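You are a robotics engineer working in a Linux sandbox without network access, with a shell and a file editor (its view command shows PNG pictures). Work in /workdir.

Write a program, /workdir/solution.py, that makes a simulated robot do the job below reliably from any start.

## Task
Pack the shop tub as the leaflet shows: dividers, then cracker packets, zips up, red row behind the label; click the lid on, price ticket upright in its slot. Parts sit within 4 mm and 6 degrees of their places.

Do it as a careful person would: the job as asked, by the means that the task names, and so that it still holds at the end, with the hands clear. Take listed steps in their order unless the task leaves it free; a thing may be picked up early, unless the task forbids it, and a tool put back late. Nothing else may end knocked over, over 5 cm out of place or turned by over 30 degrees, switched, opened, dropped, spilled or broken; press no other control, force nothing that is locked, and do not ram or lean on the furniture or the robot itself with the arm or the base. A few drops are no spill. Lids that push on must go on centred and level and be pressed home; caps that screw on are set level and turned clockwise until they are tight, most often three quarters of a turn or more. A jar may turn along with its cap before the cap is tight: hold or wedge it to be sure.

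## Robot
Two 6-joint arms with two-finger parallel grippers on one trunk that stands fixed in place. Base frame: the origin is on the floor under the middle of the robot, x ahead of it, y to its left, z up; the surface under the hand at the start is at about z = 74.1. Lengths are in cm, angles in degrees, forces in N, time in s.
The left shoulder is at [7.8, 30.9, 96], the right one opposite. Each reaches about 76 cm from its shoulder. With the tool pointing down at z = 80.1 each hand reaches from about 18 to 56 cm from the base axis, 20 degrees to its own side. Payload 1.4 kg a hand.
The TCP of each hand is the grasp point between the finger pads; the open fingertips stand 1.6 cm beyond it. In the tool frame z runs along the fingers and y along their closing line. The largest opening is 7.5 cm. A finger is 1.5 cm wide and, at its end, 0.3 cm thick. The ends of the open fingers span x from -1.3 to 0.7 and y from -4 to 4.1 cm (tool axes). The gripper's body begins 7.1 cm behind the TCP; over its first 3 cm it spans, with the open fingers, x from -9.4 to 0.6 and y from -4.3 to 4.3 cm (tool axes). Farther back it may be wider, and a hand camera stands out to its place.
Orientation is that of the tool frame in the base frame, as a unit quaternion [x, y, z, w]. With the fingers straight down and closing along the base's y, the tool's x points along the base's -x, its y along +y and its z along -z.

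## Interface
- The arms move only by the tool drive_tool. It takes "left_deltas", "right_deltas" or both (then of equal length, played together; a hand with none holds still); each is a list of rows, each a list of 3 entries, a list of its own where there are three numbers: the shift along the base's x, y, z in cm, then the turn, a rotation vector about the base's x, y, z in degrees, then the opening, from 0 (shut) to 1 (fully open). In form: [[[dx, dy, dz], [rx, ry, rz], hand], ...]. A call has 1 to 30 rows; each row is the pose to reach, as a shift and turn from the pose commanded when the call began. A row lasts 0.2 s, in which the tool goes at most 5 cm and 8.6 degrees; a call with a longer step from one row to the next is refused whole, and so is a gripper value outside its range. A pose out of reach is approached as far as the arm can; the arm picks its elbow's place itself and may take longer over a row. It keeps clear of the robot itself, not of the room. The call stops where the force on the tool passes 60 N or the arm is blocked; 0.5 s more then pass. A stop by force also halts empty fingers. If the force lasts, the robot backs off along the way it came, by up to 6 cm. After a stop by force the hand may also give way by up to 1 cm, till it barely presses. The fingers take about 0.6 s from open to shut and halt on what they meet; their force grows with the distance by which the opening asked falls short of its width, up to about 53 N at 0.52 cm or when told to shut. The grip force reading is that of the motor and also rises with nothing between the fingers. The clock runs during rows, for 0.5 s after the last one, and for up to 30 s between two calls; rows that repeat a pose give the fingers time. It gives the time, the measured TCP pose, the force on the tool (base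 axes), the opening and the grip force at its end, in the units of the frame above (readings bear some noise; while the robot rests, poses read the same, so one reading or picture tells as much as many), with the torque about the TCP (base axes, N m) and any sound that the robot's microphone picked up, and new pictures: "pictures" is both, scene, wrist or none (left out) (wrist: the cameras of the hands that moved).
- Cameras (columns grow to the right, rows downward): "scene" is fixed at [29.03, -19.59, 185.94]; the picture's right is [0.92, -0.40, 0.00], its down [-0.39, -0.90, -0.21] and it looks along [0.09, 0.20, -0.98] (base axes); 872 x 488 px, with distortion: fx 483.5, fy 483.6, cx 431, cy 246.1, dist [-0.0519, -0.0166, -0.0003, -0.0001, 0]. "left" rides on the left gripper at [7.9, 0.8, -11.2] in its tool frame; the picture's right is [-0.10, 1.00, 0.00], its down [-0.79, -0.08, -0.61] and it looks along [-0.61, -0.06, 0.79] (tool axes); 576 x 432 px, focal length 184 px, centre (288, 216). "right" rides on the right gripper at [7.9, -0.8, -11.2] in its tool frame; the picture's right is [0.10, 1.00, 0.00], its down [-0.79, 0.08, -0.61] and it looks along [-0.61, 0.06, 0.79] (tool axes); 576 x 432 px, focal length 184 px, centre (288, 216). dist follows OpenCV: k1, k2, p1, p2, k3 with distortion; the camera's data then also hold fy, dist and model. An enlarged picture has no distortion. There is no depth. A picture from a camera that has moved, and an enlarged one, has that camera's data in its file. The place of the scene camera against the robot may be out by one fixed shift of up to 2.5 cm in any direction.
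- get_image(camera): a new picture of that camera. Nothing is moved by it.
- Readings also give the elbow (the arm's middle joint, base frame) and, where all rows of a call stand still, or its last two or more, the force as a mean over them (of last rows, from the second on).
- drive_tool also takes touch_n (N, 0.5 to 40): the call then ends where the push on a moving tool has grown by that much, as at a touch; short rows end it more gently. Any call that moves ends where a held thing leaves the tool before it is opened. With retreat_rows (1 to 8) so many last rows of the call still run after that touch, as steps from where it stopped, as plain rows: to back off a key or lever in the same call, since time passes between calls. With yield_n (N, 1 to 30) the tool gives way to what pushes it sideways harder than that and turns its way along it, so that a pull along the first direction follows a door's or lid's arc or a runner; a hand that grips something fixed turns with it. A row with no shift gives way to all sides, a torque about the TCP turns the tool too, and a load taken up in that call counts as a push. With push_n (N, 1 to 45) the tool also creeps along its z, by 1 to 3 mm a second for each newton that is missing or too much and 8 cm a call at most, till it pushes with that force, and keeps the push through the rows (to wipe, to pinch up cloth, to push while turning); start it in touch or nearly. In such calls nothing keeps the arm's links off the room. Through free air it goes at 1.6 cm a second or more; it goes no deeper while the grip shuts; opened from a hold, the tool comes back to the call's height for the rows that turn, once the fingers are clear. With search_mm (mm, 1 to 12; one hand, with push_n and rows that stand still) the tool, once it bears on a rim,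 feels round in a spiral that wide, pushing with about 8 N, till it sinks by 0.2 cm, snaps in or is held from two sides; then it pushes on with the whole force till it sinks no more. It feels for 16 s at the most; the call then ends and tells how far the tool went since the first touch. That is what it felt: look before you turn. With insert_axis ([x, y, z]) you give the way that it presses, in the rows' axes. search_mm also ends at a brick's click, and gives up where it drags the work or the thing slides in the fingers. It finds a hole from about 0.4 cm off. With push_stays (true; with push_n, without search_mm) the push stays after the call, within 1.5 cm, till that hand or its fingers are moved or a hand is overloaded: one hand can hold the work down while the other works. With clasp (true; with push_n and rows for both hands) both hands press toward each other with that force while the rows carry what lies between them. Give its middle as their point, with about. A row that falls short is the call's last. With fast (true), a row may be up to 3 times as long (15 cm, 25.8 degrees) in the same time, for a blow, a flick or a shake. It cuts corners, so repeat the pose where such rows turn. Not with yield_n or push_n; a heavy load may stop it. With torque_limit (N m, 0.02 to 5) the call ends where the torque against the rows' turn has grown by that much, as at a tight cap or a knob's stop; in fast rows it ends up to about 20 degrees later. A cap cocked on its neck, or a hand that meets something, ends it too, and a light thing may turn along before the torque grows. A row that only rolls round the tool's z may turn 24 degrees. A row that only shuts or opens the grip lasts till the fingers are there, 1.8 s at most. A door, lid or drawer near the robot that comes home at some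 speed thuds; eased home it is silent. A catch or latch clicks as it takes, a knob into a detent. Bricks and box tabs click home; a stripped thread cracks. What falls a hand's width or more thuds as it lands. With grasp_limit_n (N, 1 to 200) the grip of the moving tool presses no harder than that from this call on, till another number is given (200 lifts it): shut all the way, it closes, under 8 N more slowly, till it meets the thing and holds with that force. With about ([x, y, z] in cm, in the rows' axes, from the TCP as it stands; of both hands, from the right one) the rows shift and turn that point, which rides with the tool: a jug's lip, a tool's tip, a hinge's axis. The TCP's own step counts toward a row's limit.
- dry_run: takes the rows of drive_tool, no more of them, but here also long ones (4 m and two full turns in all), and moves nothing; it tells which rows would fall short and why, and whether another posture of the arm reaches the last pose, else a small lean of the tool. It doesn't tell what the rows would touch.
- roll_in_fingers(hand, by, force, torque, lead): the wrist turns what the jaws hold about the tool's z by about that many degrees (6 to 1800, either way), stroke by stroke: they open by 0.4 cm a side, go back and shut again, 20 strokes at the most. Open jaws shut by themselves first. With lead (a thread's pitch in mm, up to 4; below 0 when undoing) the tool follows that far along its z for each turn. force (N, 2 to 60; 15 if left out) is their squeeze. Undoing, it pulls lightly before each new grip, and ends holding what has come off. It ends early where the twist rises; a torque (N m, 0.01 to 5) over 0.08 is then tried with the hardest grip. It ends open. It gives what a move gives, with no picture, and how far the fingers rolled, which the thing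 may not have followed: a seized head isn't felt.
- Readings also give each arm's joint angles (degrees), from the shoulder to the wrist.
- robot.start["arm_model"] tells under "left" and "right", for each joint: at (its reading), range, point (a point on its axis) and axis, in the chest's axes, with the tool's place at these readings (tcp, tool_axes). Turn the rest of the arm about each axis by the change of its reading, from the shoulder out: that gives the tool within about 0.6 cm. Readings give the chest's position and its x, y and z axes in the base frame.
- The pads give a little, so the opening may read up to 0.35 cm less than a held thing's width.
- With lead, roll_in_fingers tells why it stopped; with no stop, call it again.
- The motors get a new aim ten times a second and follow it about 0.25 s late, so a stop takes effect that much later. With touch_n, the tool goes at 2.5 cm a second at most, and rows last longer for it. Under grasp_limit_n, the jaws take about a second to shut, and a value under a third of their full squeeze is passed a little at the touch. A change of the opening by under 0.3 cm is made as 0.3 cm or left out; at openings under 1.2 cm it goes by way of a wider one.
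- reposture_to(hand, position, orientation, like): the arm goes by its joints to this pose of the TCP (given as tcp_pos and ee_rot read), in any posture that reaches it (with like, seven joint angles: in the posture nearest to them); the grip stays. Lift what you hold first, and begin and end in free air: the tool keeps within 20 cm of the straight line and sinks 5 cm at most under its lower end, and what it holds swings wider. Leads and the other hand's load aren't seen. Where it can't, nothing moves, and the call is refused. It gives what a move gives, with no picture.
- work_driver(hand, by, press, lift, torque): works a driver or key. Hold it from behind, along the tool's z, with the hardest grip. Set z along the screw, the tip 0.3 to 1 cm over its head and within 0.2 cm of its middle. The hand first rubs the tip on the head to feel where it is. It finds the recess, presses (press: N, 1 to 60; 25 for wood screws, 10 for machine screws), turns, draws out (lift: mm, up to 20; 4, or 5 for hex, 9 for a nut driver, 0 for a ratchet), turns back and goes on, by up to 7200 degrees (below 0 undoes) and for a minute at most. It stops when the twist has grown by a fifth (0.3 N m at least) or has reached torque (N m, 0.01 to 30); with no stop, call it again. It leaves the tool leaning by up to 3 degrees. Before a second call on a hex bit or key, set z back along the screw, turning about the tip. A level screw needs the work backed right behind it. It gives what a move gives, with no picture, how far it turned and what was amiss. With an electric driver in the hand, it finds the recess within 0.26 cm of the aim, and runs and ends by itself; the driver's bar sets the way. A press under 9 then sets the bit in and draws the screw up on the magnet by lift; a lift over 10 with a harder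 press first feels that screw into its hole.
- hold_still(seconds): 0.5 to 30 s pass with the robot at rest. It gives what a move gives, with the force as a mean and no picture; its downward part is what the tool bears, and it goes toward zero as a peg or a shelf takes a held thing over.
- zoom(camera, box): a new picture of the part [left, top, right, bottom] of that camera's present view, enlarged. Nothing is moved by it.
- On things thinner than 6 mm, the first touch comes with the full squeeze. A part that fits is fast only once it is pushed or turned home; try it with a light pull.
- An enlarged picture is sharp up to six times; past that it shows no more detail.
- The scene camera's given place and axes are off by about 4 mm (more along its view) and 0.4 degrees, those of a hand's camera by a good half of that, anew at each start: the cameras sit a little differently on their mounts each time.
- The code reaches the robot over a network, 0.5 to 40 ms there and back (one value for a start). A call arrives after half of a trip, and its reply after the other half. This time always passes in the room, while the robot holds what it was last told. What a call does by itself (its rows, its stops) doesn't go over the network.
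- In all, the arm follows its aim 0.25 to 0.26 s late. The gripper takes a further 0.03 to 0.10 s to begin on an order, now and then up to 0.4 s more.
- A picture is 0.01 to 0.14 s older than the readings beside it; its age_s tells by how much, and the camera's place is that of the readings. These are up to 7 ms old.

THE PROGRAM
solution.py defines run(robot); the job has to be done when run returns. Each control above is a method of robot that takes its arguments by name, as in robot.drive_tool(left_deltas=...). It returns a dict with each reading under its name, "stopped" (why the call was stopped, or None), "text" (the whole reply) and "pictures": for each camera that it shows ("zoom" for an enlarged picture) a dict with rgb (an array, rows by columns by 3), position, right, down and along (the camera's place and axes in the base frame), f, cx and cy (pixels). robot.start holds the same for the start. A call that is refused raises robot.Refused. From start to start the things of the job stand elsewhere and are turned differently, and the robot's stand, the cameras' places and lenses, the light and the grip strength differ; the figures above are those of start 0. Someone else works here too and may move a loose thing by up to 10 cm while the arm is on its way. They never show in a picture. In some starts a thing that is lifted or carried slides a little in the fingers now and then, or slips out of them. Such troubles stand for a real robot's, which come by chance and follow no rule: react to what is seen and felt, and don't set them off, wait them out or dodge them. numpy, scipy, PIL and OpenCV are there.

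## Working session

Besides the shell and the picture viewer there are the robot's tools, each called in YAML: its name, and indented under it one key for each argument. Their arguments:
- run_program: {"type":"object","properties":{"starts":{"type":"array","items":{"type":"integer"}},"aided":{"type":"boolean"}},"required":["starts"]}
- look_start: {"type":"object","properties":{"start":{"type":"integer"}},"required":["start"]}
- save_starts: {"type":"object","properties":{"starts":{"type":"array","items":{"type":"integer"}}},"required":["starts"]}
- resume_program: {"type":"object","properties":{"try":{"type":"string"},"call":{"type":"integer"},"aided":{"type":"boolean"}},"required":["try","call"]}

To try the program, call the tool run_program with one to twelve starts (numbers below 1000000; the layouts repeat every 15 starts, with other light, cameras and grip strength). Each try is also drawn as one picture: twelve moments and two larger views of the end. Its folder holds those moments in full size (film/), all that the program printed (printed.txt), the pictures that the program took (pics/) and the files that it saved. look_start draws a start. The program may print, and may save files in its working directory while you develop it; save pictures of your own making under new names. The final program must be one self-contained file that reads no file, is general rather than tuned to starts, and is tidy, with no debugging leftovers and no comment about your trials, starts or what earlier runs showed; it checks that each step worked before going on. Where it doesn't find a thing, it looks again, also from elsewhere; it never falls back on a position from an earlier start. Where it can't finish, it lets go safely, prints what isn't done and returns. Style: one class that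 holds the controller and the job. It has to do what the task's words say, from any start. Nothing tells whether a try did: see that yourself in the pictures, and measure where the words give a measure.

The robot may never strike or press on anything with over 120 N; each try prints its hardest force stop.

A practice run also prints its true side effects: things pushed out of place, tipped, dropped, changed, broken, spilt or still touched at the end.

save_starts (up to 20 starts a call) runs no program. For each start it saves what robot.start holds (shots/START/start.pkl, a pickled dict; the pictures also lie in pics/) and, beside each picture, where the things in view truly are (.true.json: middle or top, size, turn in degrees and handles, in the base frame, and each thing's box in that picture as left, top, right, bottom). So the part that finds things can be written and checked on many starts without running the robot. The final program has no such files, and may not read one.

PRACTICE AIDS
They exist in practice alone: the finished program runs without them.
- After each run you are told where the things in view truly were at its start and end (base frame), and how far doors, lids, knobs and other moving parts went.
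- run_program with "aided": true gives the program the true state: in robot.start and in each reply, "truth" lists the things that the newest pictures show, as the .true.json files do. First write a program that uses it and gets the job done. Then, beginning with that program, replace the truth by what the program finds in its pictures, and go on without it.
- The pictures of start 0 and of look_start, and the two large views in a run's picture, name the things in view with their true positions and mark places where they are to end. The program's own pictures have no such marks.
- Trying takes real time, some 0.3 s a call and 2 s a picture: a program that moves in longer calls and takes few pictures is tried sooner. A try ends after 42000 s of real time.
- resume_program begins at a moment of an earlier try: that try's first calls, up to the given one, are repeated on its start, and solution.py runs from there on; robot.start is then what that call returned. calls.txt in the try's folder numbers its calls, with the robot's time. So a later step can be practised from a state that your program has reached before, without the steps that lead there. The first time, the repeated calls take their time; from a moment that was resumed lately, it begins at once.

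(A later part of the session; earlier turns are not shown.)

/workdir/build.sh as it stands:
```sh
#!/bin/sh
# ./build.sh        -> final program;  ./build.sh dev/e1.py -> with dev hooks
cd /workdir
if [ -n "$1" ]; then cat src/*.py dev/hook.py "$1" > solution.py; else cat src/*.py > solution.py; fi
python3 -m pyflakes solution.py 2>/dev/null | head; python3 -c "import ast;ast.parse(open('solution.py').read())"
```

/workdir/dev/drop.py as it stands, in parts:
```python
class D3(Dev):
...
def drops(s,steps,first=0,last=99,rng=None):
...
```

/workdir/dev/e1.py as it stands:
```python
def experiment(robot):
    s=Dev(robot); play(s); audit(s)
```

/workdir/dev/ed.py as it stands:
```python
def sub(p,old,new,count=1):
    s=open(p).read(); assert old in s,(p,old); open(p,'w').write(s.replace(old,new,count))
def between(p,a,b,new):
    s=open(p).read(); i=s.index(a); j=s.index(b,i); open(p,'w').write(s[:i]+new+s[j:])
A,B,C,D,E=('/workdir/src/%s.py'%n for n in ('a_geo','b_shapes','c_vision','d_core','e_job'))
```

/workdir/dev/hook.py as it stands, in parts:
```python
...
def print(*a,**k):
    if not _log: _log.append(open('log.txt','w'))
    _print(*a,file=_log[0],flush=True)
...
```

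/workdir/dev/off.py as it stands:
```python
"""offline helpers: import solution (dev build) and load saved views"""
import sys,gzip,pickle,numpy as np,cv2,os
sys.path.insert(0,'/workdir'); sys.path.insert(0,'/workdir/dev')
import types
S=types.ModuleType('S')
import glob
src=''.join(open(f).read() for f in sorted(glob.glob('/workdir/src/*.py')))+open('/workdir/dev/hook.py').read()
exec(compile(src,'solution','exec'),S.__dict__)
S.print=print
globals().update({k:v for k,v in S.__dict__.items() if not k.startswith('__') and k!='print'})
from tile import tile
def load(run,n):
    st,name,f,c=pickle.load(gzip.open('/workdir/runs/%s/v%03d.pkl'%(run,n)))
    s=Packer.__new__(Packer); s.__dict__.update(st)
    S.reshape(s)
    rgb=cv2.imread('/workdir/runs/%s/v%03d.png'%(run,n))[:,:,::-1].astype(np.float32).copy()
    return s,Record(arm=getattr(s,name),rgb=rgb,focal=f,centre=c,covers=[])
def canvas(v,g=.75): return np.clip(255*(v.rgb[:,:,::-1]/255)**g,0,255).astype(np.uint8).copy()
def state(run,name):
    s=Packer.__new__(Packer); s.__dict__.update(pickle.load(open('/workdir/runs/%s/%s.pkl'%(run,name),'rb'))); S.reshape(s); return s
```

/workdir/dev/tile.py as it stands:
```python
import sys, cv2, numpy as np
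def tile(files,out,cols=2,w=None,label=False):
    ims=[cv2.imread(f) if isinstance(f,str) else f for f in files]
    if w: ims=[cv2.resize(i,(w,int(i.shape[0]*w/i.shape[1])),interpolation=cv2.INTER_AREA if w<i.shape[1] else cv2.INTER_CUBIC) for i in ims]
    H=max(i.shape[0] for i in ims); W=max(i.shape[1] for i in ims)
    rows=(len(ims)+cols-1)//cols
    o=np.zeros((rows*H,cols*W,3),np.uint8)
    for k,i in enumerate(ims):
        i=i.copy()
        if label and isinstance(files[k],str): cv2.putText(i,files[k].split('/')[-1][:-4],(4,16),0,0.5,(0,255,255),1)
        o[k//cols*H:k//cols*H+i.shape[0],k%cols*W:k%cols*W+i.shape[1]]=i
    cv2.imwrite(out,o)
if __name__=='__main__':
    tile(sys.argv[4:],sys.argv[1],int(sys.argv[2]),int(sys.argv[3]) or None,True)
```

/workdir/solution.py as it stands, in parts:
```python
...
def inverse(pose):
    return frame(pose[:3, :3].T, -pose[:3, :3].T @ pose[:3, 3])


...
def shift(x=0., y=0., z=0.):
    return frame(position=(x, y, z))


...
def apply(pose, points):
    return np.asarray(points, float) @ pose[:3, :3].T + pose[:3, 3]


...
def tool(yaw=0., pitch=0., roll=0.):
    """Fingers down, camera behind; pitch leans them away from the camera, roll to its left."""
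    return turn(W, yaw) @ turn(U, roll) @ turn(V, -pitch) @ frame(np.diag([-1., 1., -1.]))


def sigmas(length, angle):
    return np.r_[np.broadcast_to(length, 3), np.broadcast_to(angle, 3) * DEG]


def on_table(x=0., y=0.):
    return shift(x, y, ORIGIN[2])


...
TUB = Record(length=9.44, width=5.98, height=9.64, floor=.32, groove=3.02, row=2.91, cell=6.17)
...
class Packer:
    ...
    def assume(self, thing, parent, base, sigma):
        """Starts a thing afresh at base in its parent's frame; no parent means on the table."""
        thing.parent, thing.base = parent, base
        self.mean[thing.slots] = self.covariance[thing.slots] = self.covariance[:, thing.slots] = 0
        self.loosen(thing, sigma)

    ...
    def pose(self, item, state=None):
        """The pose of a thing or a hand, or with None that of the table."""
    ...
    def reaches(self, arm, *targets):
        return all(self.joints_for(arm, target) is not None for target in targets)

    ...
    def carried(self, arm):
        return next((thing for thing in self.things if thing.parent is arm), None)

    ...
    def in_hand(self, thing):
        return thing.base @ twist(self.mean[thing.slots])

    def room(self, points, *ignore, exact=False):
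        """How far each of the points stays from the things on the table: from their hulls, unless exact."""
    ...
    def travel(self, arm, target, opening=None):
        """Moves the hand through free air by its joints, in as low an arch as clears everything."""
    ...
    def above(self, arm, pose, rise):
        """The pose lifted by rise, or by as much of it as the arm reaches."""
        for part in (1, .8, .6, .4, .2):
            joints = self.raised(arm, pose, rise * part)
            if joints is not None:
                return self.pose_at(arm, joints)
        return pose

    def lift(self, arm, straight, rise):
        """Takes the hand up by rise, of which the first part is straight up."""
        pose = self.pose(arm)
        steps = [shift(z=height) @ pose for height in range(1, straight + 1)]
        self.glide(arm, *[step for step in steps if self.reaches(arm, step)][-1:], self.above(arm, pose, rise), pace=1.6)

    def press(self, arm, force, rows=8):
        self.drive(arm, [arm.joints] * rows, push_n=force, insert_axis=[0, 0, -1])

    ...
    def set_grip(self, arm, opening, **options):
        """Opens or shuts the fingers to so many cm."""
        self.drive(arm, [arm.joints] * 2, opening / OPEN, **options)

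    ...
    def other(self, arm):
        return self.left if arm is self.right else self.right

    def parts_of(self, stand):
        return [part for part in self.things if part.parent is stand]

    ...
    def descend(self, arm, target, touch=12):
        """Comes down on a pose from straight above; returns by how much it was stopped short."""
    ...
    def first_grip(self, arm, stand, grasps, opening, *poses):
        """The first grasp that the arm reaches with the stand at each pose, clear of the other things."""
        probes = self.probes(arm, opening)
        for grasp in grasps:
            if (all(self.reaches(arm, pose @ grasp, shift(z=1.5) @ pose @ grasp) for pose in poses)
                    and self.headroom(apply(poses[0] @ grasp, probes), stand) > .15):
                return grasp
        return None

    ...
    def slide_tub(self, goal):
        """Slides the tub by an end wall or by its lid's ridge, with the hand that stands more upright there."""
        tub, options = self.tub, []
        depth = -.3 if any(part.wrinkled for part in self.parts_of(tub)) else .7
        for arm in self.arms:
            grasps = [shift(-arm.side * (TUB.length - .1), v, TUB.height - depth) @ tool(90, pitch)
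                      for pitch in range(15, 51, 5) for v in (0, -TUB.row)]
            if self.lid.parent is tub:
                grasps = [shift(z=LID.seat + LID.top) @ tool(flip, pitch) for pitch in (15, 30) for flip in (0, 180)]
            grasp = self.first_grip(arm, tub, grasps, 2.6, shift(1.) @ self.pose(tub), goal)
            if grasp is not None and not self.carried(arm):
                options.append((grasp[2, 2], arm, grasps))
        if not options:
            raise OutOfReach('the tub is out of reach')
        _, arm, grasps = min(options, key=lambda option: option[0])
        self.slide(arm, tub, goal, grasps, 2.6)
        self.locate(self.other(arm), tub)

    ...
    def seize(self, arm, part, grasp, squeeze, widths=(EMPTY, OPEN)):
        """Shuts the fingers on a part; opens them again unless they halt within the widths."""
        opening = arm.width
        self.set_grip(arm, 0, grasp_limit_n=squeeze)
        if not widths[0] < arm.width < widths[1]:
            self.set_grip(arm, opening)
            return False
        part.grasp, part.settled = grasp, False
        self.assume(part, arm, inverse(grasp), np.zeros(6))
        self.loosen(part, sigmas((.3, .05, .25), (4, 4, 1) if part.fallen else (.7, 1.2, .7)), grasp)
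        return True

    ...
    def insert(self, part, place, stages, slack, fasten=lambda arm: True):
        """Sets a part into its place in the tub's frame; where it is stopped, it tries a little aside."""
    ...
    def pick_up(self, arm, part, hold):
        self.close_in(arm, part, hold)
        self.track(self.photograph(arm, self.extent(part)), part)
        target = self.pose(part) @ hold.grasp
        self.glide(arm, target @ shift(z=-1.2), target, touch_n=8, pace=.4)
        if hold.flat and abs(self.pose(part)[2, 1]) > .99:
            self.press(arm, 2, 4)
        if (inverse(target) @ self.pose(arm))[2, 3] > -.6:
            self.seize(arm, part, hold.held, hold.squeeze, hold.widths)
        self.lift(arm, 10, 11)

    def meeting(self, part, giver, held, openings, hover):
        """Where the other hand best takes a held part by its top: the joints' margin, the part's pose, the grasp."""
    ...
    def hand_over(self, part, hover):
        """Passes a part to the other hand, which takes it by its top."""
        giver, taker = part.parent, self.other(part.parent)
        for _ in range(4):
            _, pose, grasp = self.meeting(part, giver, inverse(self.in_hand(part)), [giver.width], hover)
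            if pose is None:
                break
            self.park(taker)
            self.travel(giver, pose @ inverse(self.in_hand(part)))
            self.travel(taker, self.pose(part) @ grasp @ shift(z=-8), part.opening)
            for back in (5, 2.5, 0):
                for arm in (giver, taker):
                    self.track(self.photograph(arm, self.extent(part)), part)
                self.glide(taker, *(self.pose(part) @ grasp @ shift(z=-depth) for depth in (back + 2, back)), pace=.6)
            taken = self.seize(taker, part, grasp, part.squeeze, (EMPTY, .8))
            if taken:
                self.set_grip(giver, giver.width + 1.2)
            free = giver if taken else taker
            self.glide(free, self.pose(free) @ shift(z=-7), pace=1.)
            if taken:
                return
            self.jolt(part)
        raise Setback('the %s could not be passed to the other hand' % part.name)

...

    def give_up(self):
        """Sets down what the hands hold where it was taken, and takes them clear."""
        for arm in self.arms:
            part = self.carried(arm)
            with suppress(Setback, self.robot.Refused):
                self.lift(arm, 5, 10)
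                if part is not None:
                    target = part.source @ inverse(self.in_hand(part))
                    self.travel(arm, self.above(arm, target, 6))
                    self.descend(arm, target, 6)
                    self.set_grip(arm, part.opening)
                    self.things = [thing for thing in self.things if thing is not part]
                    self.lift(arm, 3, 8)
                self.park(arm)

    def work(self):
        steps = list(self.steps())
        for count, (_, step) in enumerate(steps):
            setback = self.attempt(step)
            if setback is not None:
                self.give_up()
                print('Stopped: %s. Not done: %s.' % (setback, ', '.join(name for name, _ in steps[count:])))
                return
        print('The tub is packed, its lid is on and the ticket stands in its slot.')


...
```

resume_program:
  try: "052_start76"
  call: 476
  aided: true

```text
start 76: the program ran to its end; ended at 1120 s after 149 calls; force stops 0; side effects: none; picture: runs/058_start76/film.png
truly, at the start (base frame, cm): shop tub middle [57.2, 0.9, 78.8], turned -120.0 degrees; red cracker packet middle [51.0, -24.9, 78.8], turned -131.0 degrees; red cracker packet middle [62.4, -26.0, 78.8], turned -131.0 degrees; red cracker packet middle [43.1, -26.9, 78.8], turned -131.0 degrees; orange cracker packet middle [51.8, -16.9, 78.8], turned -131.0 degrees; orange cracker packet middle [53.7, -36.1, 78.8], turned -131.0 degrees; orange cracker packet middle [54.5, -28.0, 78.8], turned -131.0 degrees; green cracker packet middle [58.8, -23.0, 78.8], turned -131.0 degrees; green cracker packet middle [47.4, -21.9, 78.8], turned -131.0 degrees; green cracker packet middle [50.2, -33.0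, 78.8], turned -131.0 degrees; white cracker packet middle [58.1, -31.0, 78.8], turned -131.0 degrees; white cracker packet middle [55.3, -19.9, 78.8], turned -131.0 degrees; white cracker packet middle [46.7, -30.0, 78.8], turned -131.0 degrees; short divider middle [49.9, 27.1, 77.3], turned -83.0 degrees; short divider middle [52.3, 27.4, 77.3], turned -83.0 degrees; long divider middle [54.7, 27.6, 77.3], turned -83.0 degrees
truly, at the end (base frame, cm): shop tub middle [34.3, -1.6, 78.8], turned -89.0 degrees; red cracker packet middle [30.1, -1.7, 78.6], turned -89.0 degrees; red cracker packet middle [30.1, 4.1, 78.6], turned -89.0 degrees; red cracker packet middle [30.1, -7.6, 78.6], turned -89.0 degrees; orange cracker packet middle [32.9, -7.5, 78.6], turned -90.0 degrees; orange cracker packet middle [33.0, 4.3, 78.6], turned -89.0 degrees; orange cracker packet middle [32.8, -1.7, 78.6], turned -89.0 degrees; green cracker packet middle [35.7, -1.7, 78.6], turned -89.0 degrees; green cracker packet middle [35.8, -7.5, 78.6], turned -89.0 degrees; green cracker packet middle [35.7, 4.3, 78.6], turned 91.0 degrees; white cracker packet middle [58.1, -31.0, 78.8], turned -131.0 degrees; white cracker packet middle [55.3, -19.9, 78.8], turned -131.0 degrees; white cracker packet middle [46.7, -30.0, 78.8], turned -131.0 degrees; short divider middle [34.3, -4.6, 77.1], turned 1.0 degrees; short divider middle [34.3, 1.4, 77.1], turned 1.0 degrees; long divider middle [37.1, -1.6, 77.1], turned -90.0 degrees
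resume (np.float64(0.0), '052_start76', 'slip476')

AUDIT pac12 31.59 y42 t0; div3 0.13 y1 t1;
real 363 s
```

```bash
cd /workdir && cat > dev/rec.sh <<'EOF'
#!/bin/sh
# rec.sh run step : condensed recovery log
awk "/=== STEP $2 /,/=== STEP $(($2+1)) /" /workdir/runs/$1/log.txt | grep -E "^(# (made|safest|make)|SET|SLIP)|grasp_limit" | awk '/made out/{m=$0; next} {if(m)print m; m=""; print}' | sed -E "s/array//g; s/ err \[[^]]*\]//; s/ +/ /g; s/ [0-9]+s$//; s/[(){}',]//g; s/# made out [a-z ]* v /v/; s/# safest //; s/(thud|snap|click)+//; s/grasp_limit_n:/lim/; s/ next.*//" | cut -c1-110 | sed -n "${3:-1},${4:-40}p"
EOF
sh dev/rec.sh 057_start66 21; echo; sh dev/rec.sh 058_start76 15
```

```text
v387 [40.2 3.4 84.1] yaw -72 tilt 90 M 0.93 flip 0.65
risk 0.0 left cost 1.20 op 6.8 [0.  1.5 1.2] z [-0.01 0.03 -1. ]
t1774.3 l [41.48 3.6 85.54] w 5.75 F [ 1.4 -0.8 3.5] lim 4 
SLIP at step 21 ticket t 1797.4 [ 45.99 0.64 96.37 -44.89]
 self.set_griparm 0 grasp_limit_n=squeeze
v424 [47.5 3.8 74.1] yaw 0 tilt 92 M 0.83 flip 0.51
risk 250.8 right cost 1.70 op 6.8 [-0.  -1.3 0.4] z [-0.08 0.47 -0.88]
t2007.2 l [37.2 -1.77 85.76] w 1.5 F [ 0.8 -0.6 2.5] lim 30 
# make_room True
v443 [47.3 4. 74.2] yaw 1 tilt 91 M 1.12 flip 0.63
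risk 0.0 left cost 1.20 op 6.8 [ 0.  -1.5 1.2] z [-0.04 -0.01 -1. ]
t2142.9 l [47.15 3.07 75.73] w 0.0 F [-1.6 0.3 1.8] lim 4 
v462 [48.7 4.1 74.3] yaw 3 tilt 90 M 1.00 flip 0.35
risk 0.0 left cost 1.45 op 6.8 [ 0.  -1.5 1.6] z [-0.04 -0.26 -0.97]
t2274.6 l [48.67 3.2 75.61] w 5.75 F [-0.3 -0.5 4.1] lim 4 
t2302.7 r [42.5 -1.26 97.67] w 0.1 F [-0.1 -1.3 -1.4] lim 200 
t2323.4 l [33.64 -1.86 85.88] w 1.5 F [-0.3 -0.3 0.2] lim 30 

v216 [45.7 1. 74.9] yaw -180 tilt 89 M 1.45 flip 1.29
risk 43.2 right cost 1.45 op 6.4 [0.  0.9 1.7] z [-0.01 0.27 -0.96]
t929.7 l [36.86 8.17 84.05] w 0.22 F [ 0.1 -0.6 -0.4] lim 30 
# make_room True
v235 [45.7 1.1 75. ] yaw 0 tilt 90 M 1.91 flip 1.64
risk 0.0 right cost 1.45 op 6.4 [-0.  -0.9 3.1] z [-0.01 0.26 -0.97]
t1074.8 r [45.63 -0.06 75.92] w 4.7 F [0.7 0.4 1.2] lim 4 
t1097.8 l [ 45.63 4.25 100.5 ] w 0.03 F [-0.3 -0.1 -0.2] lim 12 
SETBACK step 15 Setbackthe tub could not be brought to the packing place
```

```bash
cd /workdir && awk '/grasp_limit_n.: 4/{c++} c==1' runs/057_start66/log.txt | grep -E "^(t[0-9]|  v|Slip|SLIP|#T)" | sed -E 's/ err \[[^]]*\]//; s/ +/ /g' | sed -n 3,19p | cut -c1-130; cd runs/057_start66; python3 ../../dev/tile.py /tmp/a.png 4 360 o39{1,2,5,6}.jpg
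```

```text
t1781.7 l [45.11 1.57 97.45] w 5.75 F [0.9 0.2 0. ] snap
t1787.1 r [ 34.98 -2.52 100.64] w 2.07 F [-0.2 1. 0.5] snap
 v391 l track ticket ok sc 0.75 n 50 sur 0.3 d [ 0.01 0.02 0.15 0.53 -0.03 0.37] f 737
 v392 r track ticket ok sc 0.53 n 45 sur 0.2 d [ 0.02 0.03 -0.01 0.04 -0.2 0.67] f 884
t1790.0 r [37.55 -1.87 99.47] w 2.07 F [-1. 0.1 -0.1] snap
 v393 l track ticket ok sc 0.76 n 51 sur 0.0 d [-0. 0. 0. -0. 0. 0.01] f 737
 v394 r track ticket FAIL sc 0.39 n 31 sur 0.2 d [-0.05 -0.09 -0.01 -0.14 0.01 0.18] f 829
t1792.8 r [39.77 -1.34 98.84] w 2.07 F [-1.7 0.7 0. ] snap
 v395 l track ticket ok sc 0.76 n 52 sur 0.0 d [-0. 0. 0. -0. -0. 0.01] f 737
 v396 r track ticket FAIL sc 0.41 n 27 sur 0.1 d [-0.01 -0.07 -0. -0.12 -0.02 0.16] f 737
t1795.5 r [42.12 -0.6 98.06] w 2.07 F [-1. -0.5 -1.1] snap
SLIP at step 21 ticket t 1797.4 [ 45.99 0.64 96.37 -44.89]
t1802.9 r [ 27.96 -24.9 106.11] w 1.22 F [-0.5 0.6 -0.3] snap
t1806.3 l [39.03 5.18 98.17] w 7.45 F [ 0.6 -0.4 0.3] snap
t1807.0 l [39.03 5.18 98.16] w 7.45 F [ 0.4 -0.2 -0.3] snap
 v397 l track tray ok sc 1.00 n 109 sur 0.3 d [ 0.19 -0.02 0.1 0.07 -0.06 -0.15] f 349
 v397 l track rack ok sc 1.00 n 33 sur 0.0 d [-0. -0.01 -0. -0.01 -0. 0.01] f 349
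```

View /tmp/a.png

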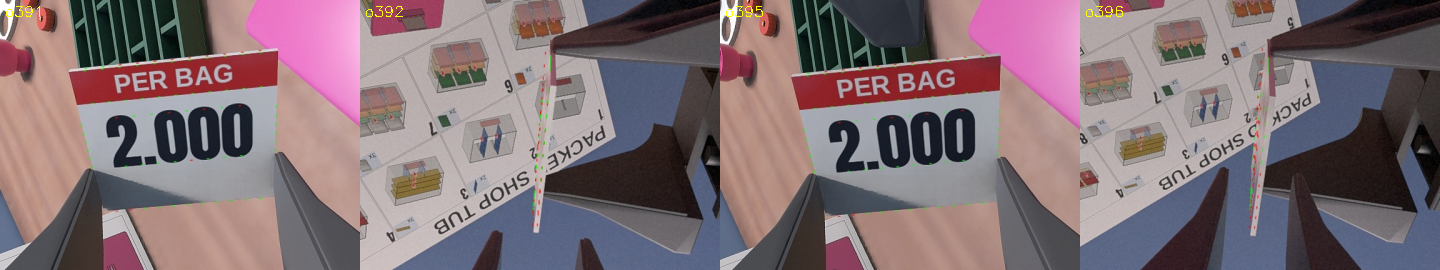

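```bash
cd /workdir; ls runs/057_start66/slip*; cat > dev/t.py <<'EOF'
from off import *
import glob
s=state('057_start66',glob.glob('/workdir/runs/057_start66/slip*')[0].split('/')[-1][:-4]); print(s.left.width,s.right.width)
EOF
cd dev; python3 t.py; grep -B1 -A1 " 1797\." ../runs/057_start66/calls.txt | cut -c1-260
```

```text
runs/057_start66/slip994.pkl
3.84 0.1
993 1795.5 s drive_tool
994 1797.4 s drive_tool
995 1801.6 s drive_tool
```

```bash
cd /workdir && python3 - <<'EOF'
import sys; sys.path.insert(0,'dev')
from ed import *
sub(E,"""        opening = arm.width
        self.set_grip(arm, 0, grasp_limit_n=squeeze)
""","""        opening = arm.width
        try:
            self.set_grip(arm, 0, grasp_limit_n=squeeze)
        except Slipped:  # drawn out of the other hand
            self.set_grip(arm, 0)
""")
sub(E,"        giver, taker = part.parent, self.other(part.parent)\n        for _ in range(4):\n            _, pose, grasp = self.meeting(part, giver, inverse(self.in_hand(part)), [giver.width], hover)",
"        giver, taker, width = part.parent, self.other(part.parent), part.parent.width\n        for _ in range(4):\n            _, pose, grasp = self.meeting(part, giver, inverse(self.in_hand(part)), [width], hover)")
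sub(E,"self.set_grip(giver, giver.width + 1.2)","self.set_grip(giver, width + 1.4)")
sub(E,"self.press(arm, 2, 4)","self.press(arm, 3, 6)")
sub(E,"        depth = -.3 if any(part.wrinkled for part in self.parts_of(tub)) else .7\n","        aside, depth = (-.5, -.3) if any(part.wrinkled for part in self.parts_of(tub)) else (0, .7)\n")
sub(E,"for v in (0, -TUB.row)]\n            if self.lid","for v in (aside, aside - TUB.row)]\n            if self.lid")
sub(E,"""        probes = self.probes(arm, opening)
        for grasp in grasps:""","""        probes, own = self.probes(arm, opening), self.parts_of(stand) if stand is self.tub else []
        for grasp in grasps:""")
sub(E,"probes), stand) > .15","probes), stand, *own) > .15")
between(E,"    def give_up(self):","    def work(self):",'''    def set_down(self, arm):
        """Puts what a hand holds back where it was taken, or else on a free spot of the table."""
        part = self.carried(arm)
        if part is None:
            return
        target, probes = part.source @ inverse(self.in_hand(part)), apply(tool(0, 15), self.probes(arm, arm.width))
        if not self.reaches(arm, target):
            spots = [on_table(x, y * arm.side) @ shift(z=-probes[:, 2].min()) for x in (30, 44) for y in (0, 15, 30)]
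            target = max(spots, key=lambda spot: self.room(apply(spot, probes)).min()) @ tool(0, 15)
        self.travel(arm, self.above(arm, target, 6))
        self.descend(arm, target, 6)
        self.set_grip(arm, arm.width + 1.5)
        self.assume(part, None, inverse(on_table()) @ self.pose(part), sigmas(1, 10))
        self.lift(arm, 3, 8)

    def give_up(self):
        for arm in self.arms:
            for move in (partial(self.lift, straight=5, rise=10), self.set_down, self.park):
                with suppress(Setback, self.robot.Refused):
                    move(arm)

''')
EOF
cat dev/drop.py > dev/e2.py; cat >> dev/e2.py <<'EOF'
def experiment(robot):
    drops(D3(robot),[(2,3),(4,5,6)],last=6)
EOF
./build.sh dev/e2.py; wc -l solution.py
```

```text
2088 solution.py
```

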